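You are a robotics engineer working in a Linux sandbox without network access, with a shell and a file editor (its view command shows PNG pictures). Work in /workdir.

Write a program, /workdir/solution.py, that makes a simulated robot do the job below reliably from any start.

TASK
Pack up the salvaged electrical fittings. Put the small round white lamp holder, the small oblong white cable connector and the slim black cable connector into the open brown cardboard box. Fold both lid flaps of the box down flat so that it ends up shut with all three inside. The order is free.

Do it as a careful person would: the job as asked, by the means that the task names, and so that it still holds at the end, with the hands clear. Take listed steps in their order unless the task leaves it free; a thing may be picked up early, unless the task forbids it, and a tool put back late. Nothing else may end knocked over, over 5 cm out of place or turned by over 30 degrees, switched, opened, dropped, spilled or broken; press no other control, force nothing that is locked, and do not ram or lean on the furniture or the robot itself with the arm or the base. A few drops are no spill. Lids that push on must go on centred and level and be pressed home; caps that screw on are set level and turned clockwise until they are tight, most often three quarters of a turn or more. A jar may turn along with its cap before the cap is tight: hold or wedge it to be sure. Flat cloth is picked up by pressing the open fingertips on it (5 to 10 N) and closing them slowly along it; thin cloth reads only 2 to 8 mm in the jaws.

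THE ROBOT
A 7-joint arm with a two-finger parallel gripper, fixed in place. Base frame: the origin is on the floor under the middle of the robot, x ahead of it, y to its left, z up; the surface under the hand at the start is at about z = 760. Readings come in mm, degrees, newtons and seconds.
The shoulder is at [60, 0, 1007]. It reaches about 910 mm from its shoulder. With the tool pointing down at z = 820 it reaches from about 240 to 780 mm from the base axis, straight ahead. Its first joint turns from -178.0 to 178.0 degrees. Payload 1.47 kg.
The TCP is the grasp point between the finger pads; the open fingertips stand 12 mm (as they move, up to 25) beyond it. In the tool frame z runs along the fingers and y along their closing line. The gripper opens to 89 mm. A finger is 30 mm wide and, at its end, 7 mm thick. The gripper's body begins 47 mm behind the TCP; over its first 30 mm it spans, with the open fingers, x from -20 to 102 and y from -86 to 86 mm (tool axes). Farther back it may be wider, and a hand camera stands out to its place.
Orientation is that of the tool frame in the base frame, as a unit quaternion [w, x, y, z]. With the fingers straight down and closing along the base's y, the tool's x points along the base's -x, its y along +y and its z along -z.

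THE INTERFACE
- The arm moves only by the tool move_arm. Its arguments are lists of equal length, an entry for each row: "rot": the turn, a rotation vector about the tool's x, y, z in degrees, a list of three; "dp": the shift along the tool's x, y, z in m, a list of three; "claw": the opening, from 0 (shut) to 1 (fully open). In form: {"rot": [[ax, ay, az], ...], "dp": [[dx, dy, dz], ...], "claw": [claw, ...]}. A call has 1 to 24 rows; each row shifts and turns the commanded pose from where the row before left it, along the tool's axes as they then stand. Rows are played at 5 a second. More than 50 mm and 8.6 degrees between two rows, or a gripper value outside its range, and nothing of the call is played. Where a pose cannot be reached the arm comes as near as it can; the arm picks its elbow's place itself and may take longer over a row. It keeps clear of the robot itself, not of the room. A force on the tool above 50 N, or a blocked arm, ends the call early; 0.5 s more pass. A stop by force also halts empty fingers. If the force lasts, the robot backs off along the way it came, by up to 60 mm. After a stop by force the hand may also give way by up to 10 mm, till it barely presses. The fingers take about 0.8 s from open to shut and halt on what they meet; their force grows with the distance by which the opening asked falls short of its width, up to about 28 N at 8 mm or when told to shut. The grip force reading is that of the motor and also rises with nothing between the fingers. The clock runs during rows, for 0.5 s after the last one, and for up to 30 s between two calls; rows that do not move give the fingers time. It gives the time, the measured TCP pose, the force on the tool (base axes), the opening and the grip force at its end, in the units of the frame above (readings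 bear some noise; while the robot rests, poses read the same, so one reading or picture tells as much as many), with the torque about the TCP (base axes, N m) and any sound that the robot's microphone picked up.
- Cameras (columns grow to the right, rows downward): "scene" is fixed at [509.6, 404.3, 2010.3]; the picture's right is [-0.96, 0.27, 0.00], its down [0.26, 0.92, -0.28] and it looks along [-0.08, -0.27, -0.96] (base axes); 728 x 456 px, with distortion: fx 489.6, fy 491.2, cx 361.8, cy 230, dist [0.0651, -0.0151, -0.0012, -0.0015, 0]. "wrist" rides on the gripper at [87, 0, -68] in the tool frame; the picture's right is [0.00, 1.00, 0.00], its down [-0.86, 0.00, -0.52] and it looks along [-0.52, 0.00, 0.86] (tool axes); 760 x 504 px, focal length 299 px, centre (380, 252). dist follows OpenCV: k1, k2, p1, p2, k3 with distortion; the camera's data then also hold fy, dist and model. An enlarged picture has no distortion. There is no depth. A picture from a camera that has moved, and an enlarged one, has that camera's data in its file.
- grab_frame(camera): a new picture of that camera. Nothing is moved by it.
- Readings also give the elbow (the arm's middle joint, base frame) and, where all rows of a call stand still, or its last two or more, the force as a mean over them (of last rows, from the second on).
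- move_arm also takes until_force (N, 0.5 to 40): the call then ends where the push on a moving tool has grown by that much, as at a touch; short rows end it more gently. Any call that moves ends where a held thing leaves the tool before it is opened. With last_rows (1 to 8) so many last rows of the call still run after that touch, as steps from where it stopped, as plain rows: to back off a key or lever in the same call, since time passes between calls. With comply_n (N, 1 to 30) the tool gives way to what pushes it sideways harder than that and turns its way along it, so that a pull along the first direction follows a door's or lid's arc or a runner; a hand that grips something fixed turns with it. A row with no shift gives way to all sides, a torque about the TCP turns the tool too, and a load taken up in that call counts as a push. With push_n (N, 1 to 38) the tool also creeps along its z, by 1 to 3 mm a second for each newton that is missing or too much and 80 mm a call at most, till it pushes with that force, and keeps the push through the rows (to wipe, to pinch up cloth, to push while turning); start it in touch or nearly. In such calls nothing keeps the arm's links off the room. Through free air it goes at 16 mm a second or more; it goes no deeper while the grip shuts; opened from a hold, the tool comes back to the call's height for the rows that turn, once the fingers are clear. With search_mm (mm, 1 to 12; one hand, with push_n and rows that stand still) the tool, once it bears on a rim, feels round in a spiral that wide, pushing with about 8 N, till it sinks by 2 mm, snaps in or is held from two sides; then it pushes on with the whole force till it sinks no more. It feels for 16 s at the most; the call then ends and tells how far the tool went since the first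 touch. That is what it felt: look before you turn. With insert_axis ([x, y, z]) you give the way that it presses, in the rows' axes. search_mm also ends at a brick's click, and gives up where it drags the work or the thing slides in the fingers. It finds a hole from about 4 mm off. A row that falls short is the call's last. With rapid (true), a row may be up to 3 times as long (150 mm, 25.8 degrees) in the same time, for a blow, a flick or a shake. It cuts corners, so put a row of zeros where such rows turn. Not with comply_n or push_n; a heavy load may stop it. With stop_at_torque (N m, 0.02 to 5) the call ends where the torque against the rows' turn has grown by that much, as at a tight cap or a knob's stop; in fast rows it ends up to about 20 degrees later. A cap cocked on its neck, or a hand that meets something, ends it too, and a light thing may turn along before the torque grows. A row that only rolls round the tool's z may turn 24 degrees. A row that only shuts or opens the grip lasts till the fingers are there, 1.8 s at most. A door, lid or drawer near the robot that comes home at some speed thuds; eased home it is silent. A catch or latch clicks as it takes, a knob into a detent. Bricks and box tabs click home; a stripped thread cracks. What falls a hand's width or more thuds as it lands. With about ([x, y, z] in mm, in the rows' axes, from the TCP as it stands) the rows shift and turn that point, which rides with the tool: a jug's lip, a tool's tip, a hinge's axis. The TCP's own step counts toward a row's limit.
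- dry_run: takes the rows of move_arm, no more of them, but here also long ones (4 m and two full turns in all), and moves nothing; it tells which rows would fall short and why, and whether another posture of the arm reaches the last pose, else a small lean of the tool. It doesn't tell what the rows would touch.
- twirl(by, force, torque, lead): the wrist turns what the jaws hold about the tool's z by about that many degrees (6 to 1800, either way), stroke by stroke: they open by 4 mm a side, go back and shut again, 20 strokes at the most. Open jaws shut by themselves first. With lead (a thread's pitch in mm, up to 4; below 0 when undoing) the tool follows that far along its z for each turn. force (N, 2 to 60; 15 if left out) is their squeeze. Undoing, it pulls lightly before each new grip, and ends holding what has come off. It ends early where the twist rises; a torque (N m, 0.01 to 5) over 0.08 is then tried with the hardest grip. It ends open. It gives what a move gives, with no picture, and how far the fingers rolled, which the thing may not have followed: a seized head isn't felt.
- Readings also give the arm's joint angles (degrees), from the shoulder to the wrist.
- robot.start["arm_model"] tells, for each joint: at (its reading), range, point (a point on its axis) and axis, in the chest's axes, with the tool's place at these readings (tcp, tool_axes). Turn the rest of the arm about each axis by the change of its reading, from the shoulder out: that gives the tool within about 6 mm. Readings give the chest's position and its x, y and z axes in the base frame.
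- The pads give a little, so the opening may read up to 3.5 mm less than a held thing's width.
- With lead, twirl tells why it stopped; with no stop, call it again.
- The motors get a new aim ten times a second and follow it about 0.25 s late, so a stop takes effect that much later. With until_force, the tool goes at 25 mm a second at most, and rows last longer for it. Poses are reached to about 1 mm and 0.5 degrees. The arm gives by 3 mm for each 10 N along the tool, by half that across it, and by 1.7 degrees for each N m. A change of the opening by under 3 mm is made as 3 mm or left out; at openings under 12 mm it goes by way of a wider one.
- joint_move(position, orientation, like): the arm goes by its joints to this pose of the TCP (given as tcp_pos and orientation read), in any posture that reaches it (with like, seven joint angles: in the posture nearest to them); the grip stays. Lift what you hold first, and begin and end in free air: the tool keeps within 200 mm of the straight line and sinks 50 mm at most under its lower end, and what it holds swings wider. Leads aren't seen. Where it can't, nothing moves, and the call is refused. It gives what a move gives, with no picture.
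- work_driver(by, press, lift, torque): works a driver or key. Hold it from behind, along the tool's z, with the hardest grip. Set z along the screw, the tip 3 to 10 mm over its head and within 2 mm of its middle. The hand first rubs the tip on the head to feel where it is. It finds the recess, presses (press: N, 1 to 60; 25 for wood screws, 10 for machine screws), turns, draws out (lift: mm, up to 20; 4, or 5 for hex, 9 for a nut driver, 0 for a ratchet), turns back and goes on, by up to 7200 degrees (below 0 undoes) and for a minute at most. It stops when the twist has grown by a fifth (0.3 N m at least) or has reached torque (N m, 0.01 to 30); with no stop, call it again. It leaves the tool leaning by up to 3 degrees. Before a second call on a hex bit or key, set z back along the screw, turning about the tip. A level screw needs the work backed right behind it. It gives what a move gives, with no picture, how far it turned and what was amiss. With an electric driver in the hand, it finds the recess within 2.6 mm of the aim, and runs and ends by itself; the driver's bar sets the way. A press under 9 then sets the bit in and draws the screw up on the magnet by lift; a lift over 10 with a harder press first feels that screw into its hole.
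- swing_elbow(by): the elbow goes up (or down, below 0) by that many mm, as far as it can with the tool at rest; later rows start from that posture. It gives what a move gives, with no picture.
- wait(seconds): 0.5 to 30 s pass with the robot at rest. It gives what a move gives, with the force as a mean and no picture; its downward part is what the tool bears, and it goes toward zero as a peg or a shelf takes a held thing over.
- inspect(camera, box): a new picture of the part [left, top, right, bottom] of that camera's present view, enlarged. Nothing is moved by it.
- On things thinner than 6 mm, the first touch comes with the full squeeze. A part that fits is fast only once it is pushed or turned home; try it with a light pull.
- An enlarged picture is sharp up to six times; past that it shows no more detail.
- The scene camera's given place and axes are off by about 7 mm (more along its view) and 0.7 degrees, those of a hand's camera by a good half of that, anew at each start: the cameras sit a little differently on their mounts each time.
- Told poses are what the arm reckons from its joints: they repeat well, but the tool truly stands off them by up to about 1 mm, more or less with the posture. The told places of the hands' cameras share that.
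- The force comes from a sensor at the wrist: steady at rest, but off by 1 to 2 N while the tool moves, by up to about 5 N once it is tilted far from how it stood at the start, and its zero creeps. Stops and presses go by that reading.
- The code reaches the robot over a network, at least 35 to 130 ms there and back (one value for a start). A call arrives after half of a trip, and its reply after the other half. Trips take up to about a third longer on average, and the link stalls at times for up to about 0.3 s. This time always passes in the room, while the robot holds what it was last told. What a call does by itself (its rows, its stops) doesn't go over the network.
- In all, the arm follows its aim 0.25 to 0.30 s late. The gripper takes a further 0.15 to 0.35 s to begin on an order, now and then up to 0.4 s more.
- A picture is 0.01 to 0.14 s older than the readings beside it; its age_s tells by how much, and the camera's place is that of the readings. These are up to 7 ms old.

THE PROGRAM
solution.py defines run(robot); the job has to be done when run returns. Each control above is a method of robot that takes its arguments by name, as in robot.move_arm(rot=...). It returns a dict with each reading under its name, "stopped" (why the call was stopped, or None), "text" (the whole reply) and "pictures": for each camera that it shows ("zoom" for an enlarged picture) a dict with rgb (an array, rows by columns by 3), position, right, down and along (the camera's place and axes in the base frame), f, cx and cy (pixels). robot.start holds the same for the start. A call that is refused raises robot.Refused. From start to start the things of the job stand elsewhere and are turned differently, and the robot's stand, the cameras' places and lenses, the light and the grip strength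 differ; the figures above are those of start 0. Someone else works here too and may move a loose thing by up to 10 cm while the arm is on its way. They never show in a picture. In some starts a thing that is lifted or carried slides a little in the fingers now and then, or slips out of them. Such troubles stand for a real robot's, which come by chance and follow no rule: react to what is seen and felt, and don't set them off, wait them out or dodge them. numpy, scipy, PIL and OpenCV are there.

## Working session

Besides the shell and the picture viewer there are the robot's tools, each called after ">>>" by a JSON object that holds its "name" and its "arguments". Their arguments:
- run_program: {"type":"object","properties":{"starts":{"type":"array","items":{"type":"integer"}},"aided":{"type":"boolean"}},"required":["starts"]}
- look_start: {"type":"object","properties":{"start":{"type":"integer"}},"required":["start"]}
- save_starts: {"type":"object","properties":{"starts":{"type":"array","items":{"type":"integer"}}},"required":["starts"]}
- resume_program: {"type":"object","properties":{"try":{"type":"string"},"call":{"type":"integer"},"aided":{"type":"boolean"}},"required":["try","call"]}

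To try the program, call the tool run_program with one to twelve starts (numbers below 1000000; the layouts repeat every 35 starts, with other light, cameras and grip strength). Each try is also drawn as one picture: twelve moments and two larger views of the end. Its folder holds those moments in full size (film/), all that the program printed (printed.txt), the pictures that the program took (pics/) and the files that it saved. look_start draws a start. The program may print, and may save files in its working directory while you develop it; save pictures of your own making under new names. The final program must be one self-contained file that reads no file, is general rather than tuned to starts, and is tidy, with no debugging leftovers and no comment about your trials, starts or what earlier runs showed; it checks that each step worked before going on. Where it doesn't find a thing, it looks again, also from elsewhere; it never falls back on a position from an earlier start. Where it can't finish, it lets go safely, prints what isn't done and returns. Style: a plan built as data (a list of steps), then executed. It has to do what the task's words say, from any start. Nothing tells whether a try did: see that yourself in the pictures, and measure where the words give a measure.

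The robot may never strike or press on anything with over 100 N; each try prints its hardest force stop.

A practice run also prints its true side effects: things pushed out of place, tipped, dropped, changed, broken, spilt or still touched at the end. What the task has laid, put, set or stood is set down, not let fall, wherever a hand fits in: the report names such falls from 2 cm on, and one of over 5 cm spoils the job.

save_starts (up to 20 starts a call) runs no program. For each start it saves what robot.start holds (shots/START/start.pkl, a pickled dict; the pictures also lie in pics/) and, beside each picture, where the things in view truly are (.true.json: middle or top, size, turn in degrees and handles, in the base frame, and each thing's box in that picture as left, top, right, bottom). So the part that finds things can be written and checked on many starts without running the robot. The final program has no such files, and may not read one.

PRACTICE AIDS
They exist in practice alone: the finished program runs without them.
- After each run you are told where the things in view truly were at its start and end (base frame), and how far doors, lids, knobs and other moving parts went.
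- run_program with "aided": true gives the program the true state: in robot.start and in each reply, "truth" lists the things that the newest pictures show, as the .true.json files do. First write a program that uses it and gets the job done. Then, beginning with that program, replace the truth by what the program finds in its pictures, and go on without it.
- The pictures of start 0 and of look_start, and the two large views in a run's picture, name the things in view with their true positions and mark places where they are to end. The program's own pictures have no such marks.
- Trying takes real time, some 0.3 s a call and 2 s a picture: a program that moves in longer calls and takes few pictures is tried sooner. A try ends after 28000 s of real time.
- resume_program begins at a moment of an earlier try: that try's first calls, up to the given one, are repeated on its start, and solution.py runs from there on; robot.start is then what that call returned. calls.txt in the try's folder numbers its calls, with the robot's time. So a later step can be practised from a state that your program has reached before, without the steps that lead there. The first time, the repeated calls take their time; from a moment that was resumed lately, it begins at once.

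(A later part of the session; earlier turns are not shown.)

>>> {"name": "run_program", "arguments": {"starts": [19,20,21,22,23,24]}}

```text
start 19: the program ran to its end; ended at 284 s after 132 calls; force stops 0; side effects: none; picture: runs/013_start19/film.png
truly, at the start (base frame, mm): white lamp holder middle [537.0, 230.0, 772.0], turned 99.0 degrees; cardboard box top [660.0, -80.0, 764.0], turned 0.0 degrees; white cable connector middle [451.0, 487.0, 769.0], turned 151.0 degrees; black cable connector middle [434.0, 217.0, 767.0], turned -151.0 degrees; back box flap middle [660.0, 24.0, 1025.0], turned to 100.0 degrees (shut 0.0, open 150.0); front box flap middle [660.0, -184.0, 1025.0], turned to 100.0 degrees (shut 0.0, open 150.0)
truly, at the end (base frame, mm): white lamp holder middle [715.0, -100.0, 782.0], turned -147.0 degrees; white cable connector middle [619.0, -97.0, 779.0], turned 135.0 degrees; black cable connector middle [656.0, -107.0, 777.0], turned -135.0 degrees; back box flap middle [660.0, -31.0, 981.0], turned to -0.0 degrees (shut 0.0, open 150.0); front box flap middle [660.0, -129.0, 981.0], turned to -0.0 degrees (shut 0.0, open 150.0); bench grinder switch middle [441.0, -276.0, 888.0], turned to 0.0 degrees (shut 0.0, open 60.0); cardboard box middle [660.0, -80.0, 869.0], turned 0.0 degrees
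truly, parts that move: back box flap turns from 0 (shut) to 150 (open) degrees: 100 at the start, -0 to 100 on the way, -0 at the end; front box flap turns from 0 (shut) to 150 (open) degrees: 100 at the start, -0 to 100.1 on the way, -0 at the end; spindle lock button slides from 0 (shut) to 3 (open) mm: -0 at the start, -0 to -0 on the way, -0 at the end; bench grinder switch turns from 0 (shut) to 60 (open) degrees: 0 at the start, 0 to 0 on the way, 0 at the end; angle grinder switch slides from 0 (shut) to 9 (open) mm: -0 at the start, -0 to -0 on the way, -0 at the end; drill direction switch slides from 0 (shut) to 5 (open) mm: 0 at the start, 0 to 0 on the way, 0 at the end; drill trigger slides from 0 (shut) to 8 (open) mm: -0 at the start, -0 to -0 on the way, -0 at the end; drill torque collar turns from 0 (shut) to 120 (open) degrees: 0 at the start, 0 to 0 on the way, 0 at the end
Done: the three fittings are in the box, and it is shut.

start 20: the program ran to its end; ended at 306 s after 148 calls; force stops 0; side effects: none; picture: runs/013_start20/film.png
truly, at the start (base frame, mm): white lamp holder middle [543.0, 177.0, 772.0], turned -3.0 degrees; cardboard box top [660.0, -180.0, 764.0], turned 0.0 degrees; white cable connector middle [354.0, 401.0, 769.0], turned 119.0 degrees; black cable connector middle [445.0, 140.0, 767.0], turned -87.0 degrees; back box flap middle [660.0, -76.0, 1025.0], turned to 100.0 degrees (shut 0.0, open 150.0); front box flap middle [660.0, -284.0, 1025.0], turned to 100.0 degrees (shut 0.0, open 150.0)
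truly, at the end (base frame, mm): white lamp holder middle [711.0, -195.0, 782.0], turned 118.0 degrees; white cable connector middle [618.0, -194.0, 779.0], turned 135.0 degrees; black cable connector middle [658.0, -203.0, 777.0], turned -135.0 degrees; back box flap middle [660.0, -131.0, 981.0], turned to -0.0 degrees (shut 0.0, open 150.0); front box flap middle [660.0, -229.0, 981.0], turned to -0.0 degrees (shut 0.0, open 150.0); bench grinder switch middle [441.0, -376.0, 888.0], turned to 0.0 degrees (shut 0.0, open 60.0); cardboard box middle [660.0, -180.0, 869.0], turned 0.0 degrees
truly, parts that move: back box flap turns from 0 (shut) to 150 (open) degrees: 100 at the start, -0 to 100 on the way, -0 at the end; front box flap turns from 0 (shut) to 150 (open) degrees: 100 at the start, -0 to 100.1 on the way, -0 at the end; drill direction switch slides from 0 (shut) to 5 (open) mm: 0 at the start, 0 to 0 on the way, 0 at the end; drill trigger slides from 0 (shut) to 8 (open) mm: -0 at the start, -0 to -0 on the way, -0 at the end; drill torque collar turns from 0 (shut) to 120 (open) degrees: 0 at the start, 0 to 0 on the way, 0 at the end; spindle lock button slides from 0 (shut) to 3 (open) mm: -0 at the start, -0 to -0 on the way, -0 at the end; drill chuck turns from 0 (shut) to 360 (open) degrees: 0 at the start, 0 to 0 on the way, 0 at the end; grinding disc turns from 0 (shut) to 360 (open) degrees: -0 at the start, -0 to -0 on the way, -0 at the end
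Setback (put the white lamp holder into the box): the fingers met something
Done: the three fittings are in the box, and it is shut.

start 21: the program ran to its end; ended at 276 s after 132 calls; force stops 0; side effects: none; picture: runs/013_start21/film.png
truly, at the start (base frame, mm): white lamp holder middle [540.0, 46.0, 772.0], turned -172.0 degrees; cardboard box top [660.0, -130.0, 764.0], turned 0.0 degrees; white cable connector middle [350.0, 346.0, 769.0], turned -132.0 degrees; black cable connector middle [518.0, 212.0, 767.0], turned -32.0 degrees; back box flap middle [660.0, -26.0, 1025.0], turned to 100.0 degrees (shut 0.0, open 150.0); front box flap middle [660.0, -234.0, 1025.0], turned to 100.0 degrees (shut 0.0, open 150.0); drill direction switch middle [445.0, 32.0, 809.0], slid to 0.0 (shut 0.0, open 5.0); drill trigger middle [419.0, 16.0, 793.0], slid to -0.0 (shut 0.0, open 8.0); electric drill middle [392.0, 50.0, 797.0], turned -90.0 degrees; spindle lock button middle [439.0, -179.0, 844.0], slid to -0.0 (shut 0.0, open 3.0); angle grinder switch middle [358.0, -130.0, 817.0], slid to -0.0 (shut 0.0, open 9.0); drill torque collar middle [468.0, -37.0, 790.0], turned to 0.0 degrees (shut 0.0, open 120.0); drill chuck middle [471.0, -71.0, 790.0], turned to 0.0 degrees (shut 0.0, open 360.0); angle grinder middle [346.0, -217.0, 806.0], turned -90.0 degrees
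truly, at the end (base frame, mm): white lamp holder middle [714.0, -150.0, 782.0], turned -12.0 degrees; white cable connector middle [618.0, -145.0, 779.0], turned 135.0 degrees; back box flap middle [660.0, -81.0, 981.0], turned to -0.0 degrees (shut 0.0, open 150.0); front box flap middle [660.0, -179.0, 981.0], turned to -0.0 degrees (shut 0.0, open 150.0); bench grinder switch middle [441.0, -326.0, 888.0], turned to 0.0 degrees (shut 0.0, open 60.0); cardboard box middle [660.0, -130.0, 869.0], turned 0.0 degrees
truly, parts that move: back box flap turns from 0 (shut) to 150 (open) degrees: 100 at the start, -0 to 100 on the way, -0 at the end; front box flap turns from 0 (shut) to 150 (open) degrees: 100 at the start, -0 to 100.1 on the way, -0 at the end; drill direction switch slides from 0 (shut) to 5 (open) mm: 0 at the start, 0 to 0 on the way, 0 at the end; drill trigger slides from 0 (shut) to 8 (open) mm: -0 at the start, -0 to -0 on the way, -0 at the end; spindle lock button slides from 0 (shut) to 3 (open) mm: -0 at the start, -0 to -0 on the way, -0 at the end; angle grinder switch slides from 0 (shut) to 9 (open) mm: -0 at the start, -0 to -0 on the way, -0 at the end; drill torque collar turns from 0 (shut) to 120 (open) degrees: 0 at the start, 0 to 0 on the way, 0 at the end; drill chuck turns from 0 (shut) to 360 (open) degrees: 0 at the start, 0 to 0 on the way, 0 at the end
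Done: the three fittings are in the box, and it is shut.

start 22: the program ran to its end; ended at 310 s after 150 calls; force stops 0; side effects: none; picture: runs/013_start22/film.png
truly, at the start (base frame, mm): white lamp holder middle [556.0, 192.0, 772.0], turned 82.0 degrees; cardboard box top [660.0, -130.0, 764.0], turned 0.0 degrees; white cable connector middle [356.0, 349.0, 769.0], turned -20.0 degrees; black cable connector middle [419.0, 189.0, 767.0], turned -109.0 degrees; back box flap middle [660.0, -26.0, 1025.0], turned to 100.0 degrees (shut 0.0, open 150.0); front box flap middle [660.0, -234.0, 1025.0], turned to 100.0 degrees (shut 0.0, open 150.0); bench grinder switch middle [441.0, -326.0, 888.0], turned to 0.0 degrees (shut 0.0, open 60.0); spindle lock button middle [439.0, -179.0, 844.0], slid to -0.0 (shut 0.0, open 3.0); angle grinder switch middle [358.0, -130.0, 817.0], slid to -0.0 (shut 0.0, open 9.0); angle grinder middle [346.0, -217.0, 806.0], turned -90.0 degrees
truly, at the end (base frame, mm): white lamp holder middle [713.0, -147.0, 782.0], turned -135.0 degrees; cardboard box top [660.0, -130.0, 764.0], turned 0.0 degrees; white cable connector middle [614.0, -151.0, 779.0], turned -45.0 degrees; back box flap middle [660.0, -81.0, 981.0], turned to -0.0 degrees (shut 0.0, open 150.0); front box flap middle [660.0, -179.0, 981.0], turned to -0.0 degrees (shut 0.0, open 150.0); bench grinder switch middle [441.0, -326.0, 888.0], turned to 0.0 degrees (shut 0.0, open 60.0); cardboard box middle [660.0, -130.0, 869.0], turned 0.0 degrees
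truly, parts that move: back box flap turns from 0 (shut) to 150 (open) degrees: 100 at the start, -0 to 100 on the way, -0 at the end; front box flap turns from 0 (shut) to 150 (open) degrees: 100 at the start, -0 to 100.1 on the way, -0 at the end; bench grinder switch turns from 0 (shut) to 60 (open) degrees: 0 at the start, 0 to 0 on the way, 0 at the end; spindle lock button slides from 0 (shut) to 3 (open) mm: -0 at the start, -0 to -0 on the way, -0 at the end; angle grinder switch slides from 0 (shut) to 9 (open) mm: -0 at the start, -0 to -0 on the way, -0 at the end; drill direction switch slides from 0 (shut) to 5 (open) mm: 0 at the start, 0 to 0 on the way, 0 at the end; drill trigger slides from 0 (shut) to 8 (open) mm: -0 at the start, -0 to -0 on the way, -0 at the end; drill torque collar turns from 0 (shut) to 120 (open) degrees: 0 at the start, 0 to 0 on the way, 0 at the end
Setback (put the white lamp holder into the box): the fingers did not close on the white lamp holder
Done: the three fittings are in the box, and it is shut.

start 23: the program ran to its end; ended at 283 s after 132 calls; force stops 0; side effects: none; picture: runs/013_start23/film.png
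truly, at the start (base frame, mm): white lamp holder middle [589.0, 81.0, 772.0], turned -9.0 degrees; cardboard box top [710.0, -130.0, 764.0], turned 0.0 degrees; white cable connector middle [362.0, 323.0, 769.0], turned -15.0 degrees; black cable connector middle [485.0, 530.0, 767.0], turned 20.0 degrees; back box flap middle [710.0, -26.0, 1025.0], turned to 100.0 degrees (shut 0.0, open 150.0); front box flap middle [710.0, -234.0, 1025.0], turned to 100.0 degrees (shut 0.0, open 150.0)
truly, at the end (base frame, mm): white lamp holder middle [762.0, -149.0, 782.0], turned 111.0 degrees; cardboard box top [710.0, -130.0, 764.0], turned 0.0 degrees; white cable connector middle [662.0, -151.0, 779.0], turned -37.0 degrees; black cable connector middle [721.0, -143.0, 777.0], turned 45.0 degrees; back box flap middle [710.0, -81.0, 981.0], turned to -0.0 degrees (shut 0.0, open 150.0); front box flap middle [710.0, -179.0, 981.0], turned to -0.0 degrees (shut 0.0, open 150.0); bench grinder switch middle [491.0, -326.0, 888.0], turned to 0.0 degrees (shut 0.0, open 60.0); cardboard box middle [710.0, -130.0, 869.0], turned 0.0 degrees
truly, parts that move: back box flap turns from 0 (shut) to 150 (open) degrees: 100 at the start, -0 to 100 on the way, -0 at the end; front box flap turns from 0 (shut) to 150 (open) degrees: 100 at the start, -0 to 100.1 on the way, -0 at the end; spindle lock button slides from 0 (shut) to 3 (open) mm: -0 at the start, -0 to -0 on the way, -0 at the end; drill direction switch slides from 0 (shut) to 5 (open) mm: 0 at the start, 0 to 0 on the way, 0 at the end; angle grinder switch slides from 0 (shut) to 9 (open) mm: -0 at the start, -0 to -0 on the way, -0 at the end; drill trigger slides from 0 (shut) to 8 (open) mm: -0 at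 the start, -0 to -0 on the way, -0 at the end; drill torque collar turns from 0 (shut) to 120 (open) degrees: 0 at the start, 0 to 0 on the way, 0 at the end; drill chuck turns from 0 (shut) to 360 (open) degrees: 0 at the start, 0 to 0 on the way, 0 at the end
Done: the three fittings are in the box, and it is shut.

start 24: the program ran to its end; ended at 286 s after 132 calls; force stops 0; side effects: none; picture: runs/013_start24/film.png
truly, at the start (base frame, mm): white lamp holder middle [516.0, 347.0, 772.0], turned 50.0 degrees; cardboard box top [660.0, -180.0, 764.0], turned 0.0 degrees; white cable connector middle [423.0, 416.0, 769.0], turned 96.0 degrees; black cable connector middle [531.0, 276.0, 767.0], turned 44.0 degrees; back box flap middle [660.0, -76.0, 1025.0], turned to 100.0 degrees (shut 0.0, open 150.0); front box flap middle [660.0, -284.0, 1025.0], turned to 100.0 degrees (shut 0.0, open 150.0)
truly, at the end (base frame, mm): white lamp holder middle [713.0, -199.0, 782.0], turned 143.0 degrees; white cable connector middle [619.0, -195.0, 779.0], turned 135.0 degrees; black cable connector middle [671.0, -193.0, 777.0], turned 45.0 degrees; back box flap middle [660.0, -131.0, 981.0], turned to -0.0 degrees (shut 0.0, open 150.0); front box flap middle [660.0, -229.0, 981.0], turned to -0.0 degrees (shut 0.0, open 150.0); bench grinder switch middle [441.0, -376.0, 888.0], turned to 0.0 degrees (shut 0.0, open 60.0); cardboard box middle [660.0, -180.0, 869.0], turned 0.0 degrees
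truly, parts that move: back box flap turns from 0 (shut) to 150 (open) degrees: 100 at the start, -0 to 100 on the way, -0 at the end; front box flap turns from 0 (shut) to 150 (open) degrees: 100 at the start, -0 to 100.1 on the way, -0 at the end; drill direction switch slides from 0 (shut) to 5 (open) mm: 0 at the start, 0 to 0 on the way, 0 at the end; drill trigger slides from 0 (shut) to 8 (open) mm: -0 at the start, -0 to -0 on the way, -0 at the end; drill torque collar turns from 0 (shut) to 120 (open) degrees: 0 at the start, 0 to 0 on the way, 0 at the end; bench grinder switch turns from 0 (shut) to 60 (open) degrees: 0 at the start, 0 to 0 on the way, 0 at the end; spindle lock button slides from 0 (shut) to 3 (open) mm: -0 at the start, -0 to -0 on the way, -0 at the end; drill chuck turns from 0 (shut) to 360 (open) degrees: 0 at the start, 0 to 0 on the way, 0 at the end
Done: the three fittings are in the box, and it is shut.
```

```bash
cd /workdir; ls; cp -r src keep/src_013; wc -l src/*; cat dev/sum.sh; ls runs 2>/dev/null | tail -20
```

```text
build.sh
dev
keep
mont.py
pics
runs
shots
solution.py
src
start0
viz
  212 src/1_geometry.py
  383 src/2_vision.py
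   98 src/3_arm.py
   73 src/4_grasp.py
  200 src/5_job.py
  966 total
#!/bin/bash
# compact summary of a run's traces
for d in /workdir/runs/$1*; do echo "== ${d##*/}"; grep -E 'TRUTH|^again|^grip|^down|^approach|^change|^fold|^Setback|heard|leant|hardest|REFUSED|seen' $d/trace.txt | python3 -c "
import sys,re
out=[]
for l in sys.stdin:
    l=l.strip(); n=re.findall(r'-?\d+\.?\d*',l)
    if l.startswith('TRUTH'):
        if '$2' and 1: out.append(('L' if 'lamp' in l else l[6].upper())+'(%d,%d,%d)t%s'%(*map(float,n[3:6]),n[7] if len(n)>7 else ''))
    elif l.startswith('seen'): out.append('seen '+n[0])
    elif l.startswith('again'): out.append('ag '+n[0])
    elif l.startswith('change'): out.append('ch '+n[0]+' |')
    elif l.startswith('fold'): out.append('fold '+n[2])
    elif l.startswith('approach'): out.append('lean %d gap %s'%((float(n[4])**2+float(n[5])**2)**.5,n[-1]))
    elif l.startswith('grip'): out.append('w'+n[0])
    elif l.startswith('down'): out.append('down '+n[2])
    elif 'REFUSED' in l: out.append('REF')
    elif l.startswith('Setback'): out.append('!!'+l[l.index(':')+1:])
    else: out.append(l.split()[0]+l[l.index('{'):][:18])
print(' '.join(out)[:1500])"; done
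010_start5
010_start6
011_start1
011_start10
011_start4
011_start7
011_start8
011_start9
012_start10
012_start11
012_start12
012_start14
012_start16
012_start17
013_start19
013_start20
013_start21
013_start22
013_start23
013_start24
```

```bash
cd /workdir; cat src/1_geometry.py src/2_vision.py
```

```text
"""Pack three electrical fittings into a cardboard box and fold its flaps shut.

Lengths are in mm and angles in degrees, in the robot's base frame. A pose is
[x, y, z, yaw, lean_x, lean_y]: the TCP, the heading of the hand's camera side, and how far
the fingers lean from straight down toward x and y.
"""
from dataclasses import dataclass, replace
from itertools import combinations, product

import cv2
import numpy as np
from scipy import ndimage, optimize
from scipy.spatial import KDTree, distance
from scipy.spatial.transform import Rotation

BENCH = 760.0
UP = np.array([0.0, 0.0, 1.0])


class Setback(Exception):
    """A step did not work out; it may be tried again."""


# ---------------------------------------------------------------- the arm's geometry

SHOULDER = np.array([60.0, 0.0, 1007.0])
UPPER_ARM, FOREARM, FOREARM_BEND = 297.7, 351.2, 12.7
WRIST_BACK, WRIST_UP = 76.0, 247.0
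LONGEST_SPAN = 634.0
ROLL_RANGE = 165.0
FULL_OPENING = 89.0
LENS = np.array([87.0, 0.0, -68.0])

# Rounded blocks: middle, half size, rounding.
HAND_BLOCKS = [
    (0, 0, -70, 29, 52, 28, 8),       # body, lower
    (0, 0, -125, 37, 52, 28, 20),     # body, upper
    (-44, 0, -100, 12, 17, 20, 1),    # box on its back
    (91, 0, -81, 17, 14, 18, 6),      # camera
    (58, 0, -103, 26, 5, 20, 5),      # camera's stalk
    (0, 0, -163, 11, 52, 11, 5),      # plug
    (0, 0, -210, 39, 39, 80, 39),     # flange
]
WRIST_BLOCKS = [(0, 0, 0, 41, 74, 41, 30), (35, 0, 15, 45, 50, 45, 45)]
FOREARM_BLOCKS = [(-100, 14, 0, 110, 60, 43, 30), (-260, 0, 0, 90, 45, 45, 45)]


def heading(angle):
    return np.array([np.cos(np.radians(angle)), np.sin(np.radians(angle))])


def wrap(angle, about=0.0):
    return about + (angle - about + 180) % 360 - 180


def unit(vector):
    return vector / max(np.linalg.norm(vector), 1e-9)


def bearing(point):
    return np.degrees(np.arctan2(point[1] - SHOULDER[1], point[0] - SHOULDER[0]))


def tilt(lean):
    return Rotation.from_rotvec([lean[1], -lean[0], 0.0], degrees=True).as_matrix()


def axes(pose):
    c, s = heading(pose[3])
    return tilt(pose[4:]) @ np.array([[c, s, 0], [s, -c, 0], [0, 0, -1.0]])


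def at_height(pose, z):
    return np.r_[pose[:2], z, pose[3:]]


def tip_length(opening):
    """How far the fingertips stand beyond the TCP; they swing forward as they shut."""
    return np.sqrt(55.0 ** 2 - (opening / 2 - 9) ** 2) - 30


def finger_blocks(opening):
    tip, half = tip_length(opening), opening / 2
    side = [(half + 3.5, tip - 10, 16, 3.5, 10, 1),
            (half + 7, tip - 29, 16, 7, 21, 2),
            (half + 20, tip - 55, 12, 14, 13, 10),
            (40 + 0.38 * opening, -42 - 0.27 * opening, 8, 14, 20, 7)]
    return [(0, sign * y, *rest) for sign in (1, -1) for y, *rest in side]


def wrist_frames(pose):
    """The wrist's place, its axes and the forearm's axes, with the elbow up."""
    along = axes(pose)[:, 2]
    foot = pose[:3] - WRIST_UP * along
    forearm = unit(np.r_[heading(bearing(foot)), -0.5])
    for _ in range(2):
        out = unit(forearm - (forearm @ along) * along)
        wrist = foot - WRIST_BACK * out
        line = wrist - SHOULDER
        span = np.linalg.norm(line)
        corner = np.arccos(min(1.0, (span ** 2 + FOREARM ** 2 - UPPER_ARM ** 2) / (2 * span * FOREARM)))
        slope = np.degrees(np.arcsin(line[2] / span) - corner) - FOREARM_BEND
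        level, rise = heading(max(slope, -60.0))
        forearm = np.r_[level * heading(bearing(wrist)), rise]
    side = np.cross(along, out)
    return wrist, np.c_[out, side, along], np.c_[forearm, side, np.cross(forearm, side)]


def posture(model, chest, pose):
    """The joint angles that reach a pose with the elbow straight up."""
    def misfit(angles):
        tcp, frame = np.array(model["tcp"]), np.array(model["tool_axes"]).T
        for point, axis, turn in zip(model["point"][::-1], model["axis"][::-1], (angles - model["at"])[::-1]):
            rotation = Rotation.from_rotvec(np.multiply(axis, turn), degrees=True).as_matrix()
            tcp, frame = point + rotation @ (tcp - point), rotation @ frame
        return np.r_[chest + tcp - pose[:3], 100 * (frame - axes(pose)).ravel(), angles[2]]

    guess = [bearing(pose), 0, 0, 90, 0, 90, bearing(pose) - pose[3]]
    return optimize.least_squares(misfit, guess, x_scale=10.0).x


def in_reach(pose):
    return np.linalg.norm(wrist_frames(pose)[0] - SHOULDER) <= LONGEST_SPAN


def lean_to_reach(pose):
    """The pose with the least added outward lean that brings it within reach."""
    outward = np.r_[0, 0, 0, 0, heading(bearing(pose))]
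    for lean in range(60):
        if in_reach(pose + lean * outward):
            break
    return pose + lean * outward


def view_pose(lens, yaw, lean):
    """The pose that puts the hand's camera at a given place."""
    pose = np.r_[0, 0, 0, yaw, lean * heading(yaw)]
    pose[:3] = np.asarray(lens) - axes(pose) @ LENS
    return pose


def block_distance(points, blocks):
    """Signed distance from each point to the nearest of some rounded blocks."""
    blocks = np.asarray(blocks, np.float32)
    excess = np.abs(points.astype(np.float32)[:, None] - blocks[:, :3]) - blocks[:, 3:6] + blocks[:, 6:]
    outside = np.linalg.norm(np.maximum(excess, 0), axis=2)
    return (outside + np.minimum(excess.max(2), 0) - blocks[:, 6]).min(1)


def clearance(pose, opening, obstacles):
    """The least gap between obstacle points and the hand, wrist or forearm."""
    wrist, wrist_axes, forearm_axes = wrist_frames(pose)
    groups = [(pose[:3], axes(pose), HAND_BLOCKS + finger_blocks(opening)),
              (wrist, wrist_axes, WRIST_BLOCKS), (wrist, forearm_axes, FOREARM_BLOCKS)]
    gap = 30.0
    for origin, frame, blocks in groups:
        table = np.asarray(blocks)
        local = (obstacles - origin) @ frame
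        near = ((local > (table[:, :3] - table[:, 3:6]).min(0) - gap)
                & (local < (table[:, :3] + table[:, 3:6]).max(0) + gap)).all(1)
        if near.any():
            gap = min(gap, float(block_distance(local[near], table).min()))
    return gap


# ---------------------------------------------------------------- the box

BOX_LENGTH, BOX_WIDTH, BOX_WALL = 252.0, 190.0, 4.0
FLOOR, RIM, HINGE = BENCH + BOX_WALL, BENCH + 218, BENCH + 220
FLAP_LENGTH = 93.0
LEFT, RIGHT = 1, -1


@dataclass
class Box:
    """Its own x runs along the hinges, away from the robot; a shut flap stands at 0 degrees."""
    x: float
    y: float
    yaw: float
    flaps: dict

    def to_base(self, points):
        c, s = heading(self.yaw)
        return np.asarray(points, float) @ np.array([[c, s, 0], [-s, c, 0], [0, 0, 1]]) + [self.x, self.y, 0]

    def to_own(self, points):
        c, s = heading(self.yaw)
        return (np.asarray(points, float) - [self.x, self.y, 0]) @ np.array([[c, -s, 0], [s, c, 0], [0, 0, 1]])

    def pose(self, own):
        """A pose given in the box's own frame, in the base frame."""
        lean = own[4] * heading(self.yaw) + own[5] * heading(self.yaw + 90)
        return np.r_[self.to_base(own[:3]), own[3] + self.yaw, lean]

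    def covers(self, places, margin=0.0):
        own = self.to_own(np.insert(places, 2, 0.0, axis=-1))[..., :2]
        return (np.abs(own) < np.array([BOX_LENGTH, BOX_WIDTH]) / 2 + margin).all(-1)

    def surface(self):
        """Points on the walls and flaps."""
        a, b = (BOX_LENGTH - BOX_WALL) / 2, (BOX_WIDTH - BOX_WALL) / 2
        xs, ys, zs = np.linspace(-a, a, 32), np.linspace(-b, b, 24), np.linspace(BENCH, RIM - 2, 28)
        points = list(product(xs, (-b, b), zs)) + list(product((-a, a), ys, zs))
        for side, angle in self.flaps.items():
            points += [flap_point(side, angle, r, x) for r in np.linspace(0, FLAP_LENGTH, 12) for x in xs]
        return self.to_base(points)


def flap_point(side, angle, radius, x, off=0.0):
    """A point of a flap, or one that stands off its outer face, in the box's own frame."""
    c, s = heading(angle)
    return np.array([x, side * (BOX_WIDTH / 2 - radius * c + off * s), HINGE + radius * s + off * c])


# ---------------------------------------------------------------- pictures

CLEAR_ROWS = 296                       # the fingers fill the hand camera's picture below this row
ZOOM_BOX = [157, 0, 603, CLEAR_ROWS]


@dataclass
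class Window:
    """A level rectangle of the room, sampled as a picture with x across and y down."""
    low: np.ndarray
    high: np.ndarray
    step: float

    @classmethod
    def around(cls, point, reach, step):
        return cls(np.asarray(point[:2]) - reach, np.asarray(point[:2]) + reach, step)

    @property
    def size(self):
        return tuple(int(n) + 1 for n in np.subtract(self.high, self.low) / self.step)

    def place(self, column, row):
        return self.low + self.step * np.stack([column, row], axis=-1)


class View:
    """A hand-camera picture, its told place corrected by the error of the camera's mount."""

    def __init__(self, picture, mount, rows=None):
        self.rgb = np.ascontiguousarray(picture["rgb"][:rows])
        self.f = picture["f"]
        self.centre = np.array([picture["cx"], picture["cy"]]) - 0.5
        self.told_eye = np.array(picture["position"], float)
        self.told_axes = np.array([picture["right"], picture["down"], picture["along"]], float).T
        self.remount(mount)

    def remount(self, mount):
        self.eye = self.told_eye + self.told_axes @ mount[:3]
        self.axes = self.told_axes @ Rotation.from_rotvec(mount[3:], degrees=True).as_matrix()

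    def pixels(self, points):
        local = (points - self.eye) @ self.axes
        return self.centre + self.f * local[..., :2] / np.maximum(local[..., 2:], 1.0)

    def points(self, pixels, z):
        rays = np.insert((pixels - self.centre) / self.f, 2, 1.0, axis=-1) @ self.axes.T
        return self.eye + rays * ((z - self.eye[2]) / rays[..., 2])[..., None]

    def from_above(self, window, z):
        """The picture laid out on the level plane at z, and where it has anything to show."""
        lens = np.array([[self.f, 0, self.centre[0]], [0, self.f, self.centre[1]], [0, 0, 1]])
        plane = np.c_[[window.step, 0, 0], [0, window.step, 0], np.r_[window.low, z] - self.eye]
        warp = dict(M=lens @ self.axes.T @ plane, dsize=window.size, flags=cv2.INTER_LINEAR | cv2.WARP_INVERSE_MAP)
        fill = np.median(self.rgb[::4, ::4], axis=(0, 1)).tolist()
        seen = cv2.warpPerspective(np.full(self.rgb.shape[:2], 255, np.uint8), **warp) == 255
        return cv2.warpPerspective(self.rgb, borderValue=fill, **warp), seen


WORK_AREA = Window(np.array([230.0, -420.0]), np.array([860.0, 760.0]), 1.5)


def ramp(value, low, high):
    return np.clip((value - low) / (high - low), 0, 1)


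def grey(rgb):
    return cv2.cvtColor(rgb, cv2.COLOR_RGB2GRAY)


def fit_mount(views):
    """The mount error at which the bench's grain falls on the same spots in all views."""
    sift = cv2.SIFT_create(contrastThreshold=0.01)
    marks = []
    for view in views:
        rgb, seen = view.from_above(WORK_AREA, BENCH)
        keys, codes = sift.detectAndCompute(grey(rgb), cv2.erode(seen.astype(np.uint8), np.ones((9, 9))))
        if len(keys) > 1:
            spots = np.array([np.r_[WORK_AREA.place(*key.pt), BENCH] for key in keys])
            marks.append((view, spots, view.pixels(spots), codes))
    pairs = []
    for (a, a_spots, a_pixels, a_codes), (b, b_spots, b_pixels, b_codes) in combinations(marks, 2):
        near = (distance.cdist(a_spots, b_spots) < 40).astype(np.uint8)
        matches = [m[0] for m in cv2.BFMatcher().knnMatch(a_codes, b_codes, 2, near)
                   if len(m) == 2 and m[0].distance < 0.7 * m[1].distance]
        if matches:
            pairs.append((a, a_pixels[[m.queryIdx for m in matches]], b, b_pixels[[m.trainIdx for m in matches]]))
    if not pairs:
        raise Setback("the survey pictures have nothing in common")

    def misfit(mount):
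        for view in views:
            view.remount(mount)
        return np.concatenate([a.points(p, BENCH) - b.points(q, BENCH) for a, p, b, q in pairs])[:, :2]

    mount, limit = np.zeros(6), np.array([20, 20, 20, 2.5, 2.5, 2.5])
    for scale in (4.0, 1.5, 0.6):
        mount = optimize.least_squares(lambda m: misfit(m).ravel(), mount, loss="cauchy", f_scale=scale,
                                       bounds=(-limit, limit)).x
    if (np.linalg.norm(misfit(mount), axis=1) < 1.5).sum() < 100:
        raise Setback("the survey pictures do not agree")
    return mount


def relief(main, others):
    """Points on the surfaces in the main view, by matching the views level by level."""
    def local_mean(image):
        return cv2.GaussianBlur(image, (0, 0), 2.4)

    def grain(view):
        image = cv2.GaussianBlur(np.log(grey(view.rgb).astype(np.float32) + 25), (0, 0), 0.8)
        image -= cv2.GaussianBlur(image, (0, 0), 3)
        return image / np.sqrt(local_mean(image * image) + 0.006 ** 2)

    own, grains = grain(main), [grain(view) for view in others]
    rows, columns = own.shape
    corners = np.float32([[0, 0], [columns, 0], [columns, rows], [0, rows]])
    above = main.eye[2] - BENCH
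    levels = main.eye[2] - 1 / np.linspace(1 / (above + 14), 1 / (above - 215), 80)
    match = np.zeros((len(levels), rows, columns), np.float32)
    for (k, z), (view, image) in product(enumerate(levels), zip(others, grains)):
        warp = cv2.getPerspectiveTransform(corners, np.float32(view.pixels(main.points(corners, z))))
        laid = cv2.warpPerspective(image, warp, (columns, rows), flags=cv2.INTER_LINEAR | cv2.WARP_INVERSE_MAP)
        match[k] += local_mean(own * laid) / len(others)
    best = match.argmax(0).clip(1, len(levels) - 2)
    below, peak, over = (np.take_along_axis(match, best[None] + k, 0)[0] for k in (-1, 0, 1))
    between = np.clip((over - below) / np.maximum(4 * peak - 2 * below - 2 * over, 1e-4), -0.5, 0.5)
    heights = np.interp(best + between, np.arange(len(levels)), levels)
    for k in range(-4, 5):
        np.put_along_axis(match, np.clip(best[None] + k, 0, len(levels) - 1), -1, 0)
    sure = np.where((peak > 0.55) & (peak - match.max(0) > 0.12), best, -1).astype(np.int16)
    cv2.filterSpeckles(sure, -1, 60, 1)
    row, column = np.nonzero(sure >= 0)
    points = main.points(np.c_[column, row], heights[row, column])
    on_bench = np.abs(points[:, 2] - BENCH) < 8
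    if on_bench.any():
        points[:, 2] -= np.median(points[on_bench, 2]) - BENCH
    return points


def thinned(points, cell=4.0):
    """One point for each cell of a grid that holds several."""
    _, index, count = np.unique(np.round(points / cell), axis=0, return_index=True, return_counts=True)
    return points[index[count >= 3]]


def without_strays(points):
    return points[KDTree(points).query_ball_point(points, 10.0, return_length=True) >= 7]


# ---------------------------------------------------------------- finding the box

def cardboard_middle(view):
    """The middle of the largest patch that is more orange than the wood about it."""
    window = Window(WORK_AREA.low, WORK_AREA.high + [100, 0], 5.0)
    rgb, seen = view.from_above(window, RIM)
    red, green, blue = np.log(rgb.astype(np.float32) + 6).transpose(2, 0, 1)
    warmth = green - blue - np.median((green - blue)[seen])
    card = ramp(warmth, 0.08, 0.25) * (red - green < 2 * (green - blue)) * seen
    share = cv2.GaussianBlur(card.astype(np.float32), (0, 0), 70 / window.step)
    if share.max() < 0.15:
        raise Setback("no cardboard in sight")
    return window.place(*cv2.minMaxLoc(share)[3])


def rim_edges():
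    a, b = BOX_LENGTH / 2 - 1, BOX_WIDTH / 2 - 0.5
    corners = np.array([[-a, -b, RIM], [a, -b, RIM], [a, b, RIM], [-a, b, RIM]])
    return np.stack([corners, np.roll(corners, 1, axis=0)], axis=1)


def flap_edges(side, angle):
    """A flap's two ends and its free edge, which tells most about its angle and so counts threefold."""
    a = BOX_LENGTH / 2 - 1.5
    corners = np.array([flap_point(side, angle, r, x) for r, x in
                        ((0, -a), (FLAP_LENGTH, -a), (FLAP_LENGTH, a), (0, a))])
    return corners[np.array([(0, 1), (2, 3)] + [(1, 2)] * 3)]


class EdgeMap:
    """Tells how well straight edges of the room coincide with edges in a view."""

    def __init__(self, view, blur):
        self.view = view
        image = cv2.GaussianBlur(np.log(view.rgb.astype(np.float32) + 15).mean(2), (0, 0), 0.8)
        gx, gy = (cv2.Sobel(image, cv2.CV_32F, *order) / 8 for order in ((1, 0), (0, 1)))
        weight = 1 / (gx * gx + gy * gy + 0.04 ** 2)
        self.tensor = [cv2.GaussianBlur(weight * part, (0, 0), blur) for part in (gx * gx, 2 * gx * gy, gy * gy)]

    def support(self, edges):
        ends = self.view.pixels(edges)
        start, run = ends[..., :1, :], ends[..., 1:, :] - ends[..., :1, :]
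        column, row = np.moveaxis(start + run * np.linspace(0.04, 0.96, 16)[:, None], -1, 0)
        c, s = np.moveaxis(run / (np.linalg.norm(run, axis=-1, keepdims=True) + 1e-6), -1, 0)
        xx, xy, yy = (ndimage.map_coordinates(part, [row, column], order=1) for part in self.tensor)
        return ((yy - xx) * (c * c - s * s) - 2 * xy * c * s).mean((-1, -2))


def fit_box(views, near):
    """The box near a given place, with the angles of its flaps, from views from above."""
    rough, fine = ([EdgeMap(view, blur) for view in views] for blur in (3.5, 1.6))

    def support(edge_maps, edges):
        return np.mean([edge_map.support(edges) for edge_map in edge_maps], axis=0)

    def with_flaps(place, edge_maps, step):
        box, total = Box(*place, {}), 0.0
        angles = np.arange(0, 151, step)
        for side in (LEFT, RIGHT):
            by_angle = support(edge_maps, box.to_base([flap_edges(side, angle) for angle in angles]))
            box.flaps[side] = float(angles[by_angle.argmax()])
            total += by_angle.max() / 4
        return total + support(edge_maps, box.to_base(rim_edges())) / 2, box

    def refined(box):
        def misfit(v):
            parts = (rim_edges(), rim_edges(), flap_edges(LEFT, v[3]), flap_edges(RIGHT, v[4]))
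            return -np.mean([support(fine, Box(*v[:3], {}).to_base(edges)) for edges in parts])

        start = np.array([box.x, box.y, box.yaw, box.flaps[LEFT], box.flaps[RIGHT]])
        options = dict(initial_simplex=start + np.vstack([np.zeros(5), np.diag([3, 3, 1.5, 3, 3])]), xatol=0.1)
        return with_flaps(optimize.minimize(misfit, start, method="Nelder-Mead", options=options).x[:3], fine, 1)

    yaws, steps = np.arange(-90, 90, 3), np.arange(-110, 111, 5)
    shifts = np.stack(np.meshgrid(steps, steps, [0], indexing="ij"), axis=-1)[:, :, :, None]
    table = np.array([support(rough, Box(*near, yaw, {}).to_base(rim_edges()) + shifts) for yaw in yaws])
    peaks = np.argwhere(table == ndimage.maximum_filter(table, 3))
    places = [(near[0] + steps[i], near[1] + steps[j], yaws[k])
              for k, i, j in peaks[np.argsort(-table[tuple(peaks.T)])[:20]]]
    likely = sorted((with_flaps(place, rough, 3) for place in places), key=lambda fit: -fit[0])
    quality, box = max((refined(box) for _, box in likely[:3]), key=lambda fit: fit[0])
    note("box", np.round([box.x, box.y, box.yaw, quality], 2), box.flaps, [round(float(q), 2) for q, _ in likely[:3]])
    if quality < 0.4:
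        raise Setback("the box's edges are not to be seen")
    return box


def floor_changed(box, before, after):
    """Whether pairs of views into the box agree that something new lies on its floor."""
    window = Window.around([box.x, box.y], 150.0, 1.5)
    floor = box.covers(window.place(*np.meshgrid(*map(np.arange, window.size))), -15)
    changes, play = [], np.ones((3, 3))
    for pair in zip(before, after):
        old, new = (cv2.GaussianBlur(np.log(grey(view.from_above(window, FLOOR + 12)[0]) + np.float32(10)), (0, 0), 1.5)
                    for view in pair)
        new -= np.median((new - old)[floor])
        change = np.maximum(new - cv2.dilate(old, play), cv2.erode(old, play) - new).clip(0)
        changes.append(cv2.GaussianBlur(change, (0, 0), 3)[floor])
    note("change", round(float(np.min(changes, axis=0).max()), 2))
    return np.min(changes, axis=0).max() > 0.13


# ---------------------------------------------------------------- finding the fittings

@dataclass(frozen=True)
class Fitting:
    """Seen from above: parts as (tone, middle along the axis, length, width, rounding), body first."""
    name: str
    parts: tuple
    height: float

    @property
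    def round(self):
        return self.parts[0][2] == self.parts[0][3]

    @property
    def width(self):
        return self.parts[0][3]

    @property
    def ends(self):
        return min(m - n / 2 for _, m, n, *_ in self.parts), max(m + n / 2 for _, m, n, *_ in self.parts)

    def distances(self, offsets, angle):
        """Signed distance to each part's outline, for level offsets from the body's middle."""
        flat = np.c_[offsets @ heading(angle), offsets @ heading(angle + 90), np.zeros(len(offsets))]
        return [block_distance(flat, [(m, 0, 0, n / 2, w / 2, 100, r)]) for _, m, n, w, r in self.parts]


LAMP_HOLDER = Fitting("white lamp holder", (("white", 0, 41, 41, 20.5),), 24)
WHITE_CONNECTOR = Fitting("white cable connector", (("white", 0, 50, 22, 3), ("white", 30, 16, 11, 1)), 18)
BLACK_CONNECTOR = Fitting("black cable connector", (("black", 0, 40, 18, 3), ("metal", 31, 22, 11, 1)), 14)


@dataclass
class Sighting:
    score: float
    place: np.ndarray
    angle: float
    ground: float = BENCH


def tones(rgb, step):
    """How white, black, metallic and unlike wood each pixel is, against the bench about it."""
    small = cv2.resize(rgb, None, fx=step / 6, fy=step / 6, interpolation=cv2.INTER_AREA)
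    bench = cv2.resize(cv2.medianBlur(small, 25), rgb.shape[1::-1])
    red, _, blue = (np.log(rgb + np.float32(20)) - np.log(bench + np.float32(20))).transpose(2, 0, 1)
    cool = blue - red
    return dict(white=ramp(blue, 0.08, 0.3) * ramp(cool, -0.02, 0.06),
                black=ramp(-red, 0.07, 0.45) * ramp(cool, 0.06, 0.18),
                metal=ramp(blue, -0.35, 0.0) * ramp(cool, 0.02, 0.1),
                other=ramp(cool, 0.03, 0.16))


def stencil(fitting, angle, step):
    """Weights for each tone that sum to 1 on the fitting, and its outline's two sides by sector."""
    n = int(52 / step)
    offsets = np.stack(np.meshgrid(*[np.arange(-n, n + 1) * step] * 2), axis=-1).reshape(-1, 2)
    parts = fitting.distances(offsets, angle)
    whole = np.min(parts, axis=0)

    def zone(distances, low, high):
        weights = ramp(distances - low, -step / 2, step / 2) * ramp(high - distances, -step / 2, step / 2)
        return np.float32(weights / weights.sum()).reshape(2 * n + 1, -1)

    tone, margin = fitting.parts[0][0], zone(whole, 1, 9)
    if fitting.round:
        weights = {tone: 0.7 * (zone(whole, -4.5, 0) - margin), "other": 0.3 * (zone(whole, -99, 0) - margin)}
    else:
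        weights = {tone: 0.7 * zone(parts[0], -99, 0) - 0.7 * margin, "other": -0.3 * margin}
        end_tone = fitting.parts[1][0]
        weights[end_tone] = weights.get(end_tone, 0) + 0.3 * zone(parts[1], -99, -1)
    along, across = offsets @ heading(angle) / fitting.parts[0][2], offsets @ heading(angle + 90) / fitting.width
    sector = np.round(np.arctan2(across, along) * 4 / np.pi).astype(int).reshape(2 * n + 1, -1) % 8
    return weights, sector, zone(np.maximum(parts[0], whole), -4.5, 0), margin


def response(maps, weights):
    return sum(cv2.filter2D(maps[tone], -1, kernel) for tone, kernel in weights.items())


def pinpoint(view, fitting, rough, reach=6.0):
    """The best match close to a rough sighting, marked down where its outline has gaps."""
    window = Window.around(rough.place, 90.0, 1.0)
    rgb, seen = view.from_above(window, rough.ground + fitting.height * (0.9 if fitting.round else 0.6))
    maps = {tone: image * seen for tone, image in tones(rgb, window.step).items()}
    near = np.hypot(*np.ogrid[-90:91, -90:91]) <= reach
    matches = []
    for angle in [0.0] if fitting.round else rough.angle + np.arange(-12, 13, 3):
        _, peak, _, spot = cv2.minMaxLoc(response(maps, stencil(fitting, angle, 1.0)[0]), near.astype(np.uint8))
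        matches.append((peak, angle, spot))
    peak, angle, (column, row) = max(matches)
    _, sector, inside, outside = stencil(fitting, angle, 1.0)
    patch = cv2.getRectSubPix(maps[fitting.parts[0][0]], sector.shape, (column, row))
    inner, outer = (np.bincount(sector.ravel(), (patch * zone).ravel()) / np.bincount(sector.ravel(), zone.ravel())
                    for zone in (inside, outside))
    outline = np.sort(inner - outer)[:3].mean()
    return Sighting((peak + outline) / 2, window.place(column, row), angle, rough.ground)


def sightings(view, fitting, window):
    """What might be the fitting in a part of a view, the likeliest first."""
    rgb, seen = view.from_above(window, BENCH + 0.7 * fitting.height)
    maps = {tone: image * seen for tone, image in tones(rgb, window.step).items()}
    angles = [0] if fitting.round else range(0, 360, 15)
    match = np.array([response(maps, stencil(fitting, angle, window.step)[0]) for angle in angles])
    best = match.max(0) * cv2.erode(seen.astype(np.uint8), np.ones((15, 15)))
    rows, columns = np.nonzero((best == ndimage.maximum_filter(best, 25)) & (best > 0.25))
    peaks = sorted(zip(best[rows, columns], rows, columns), reverse=True)[:8]
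    rough = [Sighting(peak, window.place(column, row), angles[match[:, row, column].argmax()])
             for peak, row, column in peaks]
    return sorted((pinpoint(view, fitting, each) for each in rough), key=lambda each: -each.score)


def with_ground(fitting, sighting, points):
    """The sighting with the level that it lies on; None if its height doesn't suit the fitting."""
    from_body = fitting.distances(points[:, :2] - sighting.place, sighting.angle)[0]
    top, about = points[from_body < 0, 2], points[(from_body > 6) & (from_body < 25), 2]
    if len(top) == 0 or len(about) == 0:
        return None
    ground = np.percentile(about, 25)
    ground = ground if BENCH + 4 < ground < BENCH + 15 else BENCH
    note("  seen", np.round([sighting.score, *sighting.place, sighting.angle], 2), round(np.percentile(top, 80) - BENCH), ground)
    if abs(np.percentile(top, 80) - ground - fitting.height) > 12:
        return None
    return replace(sighting, ground=ground)


def obstacles_about(fitting, sighting, points):
    """The surface points that stand above the ground and are no part of the fitting."""
    apart = np.min(fitting.distances(points[:, :2] - sighting.place, sighting.angle), axis=0) > 9
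    return without_strays(points[apart & (points[:, 2] > sighting.ground + 5)])
```

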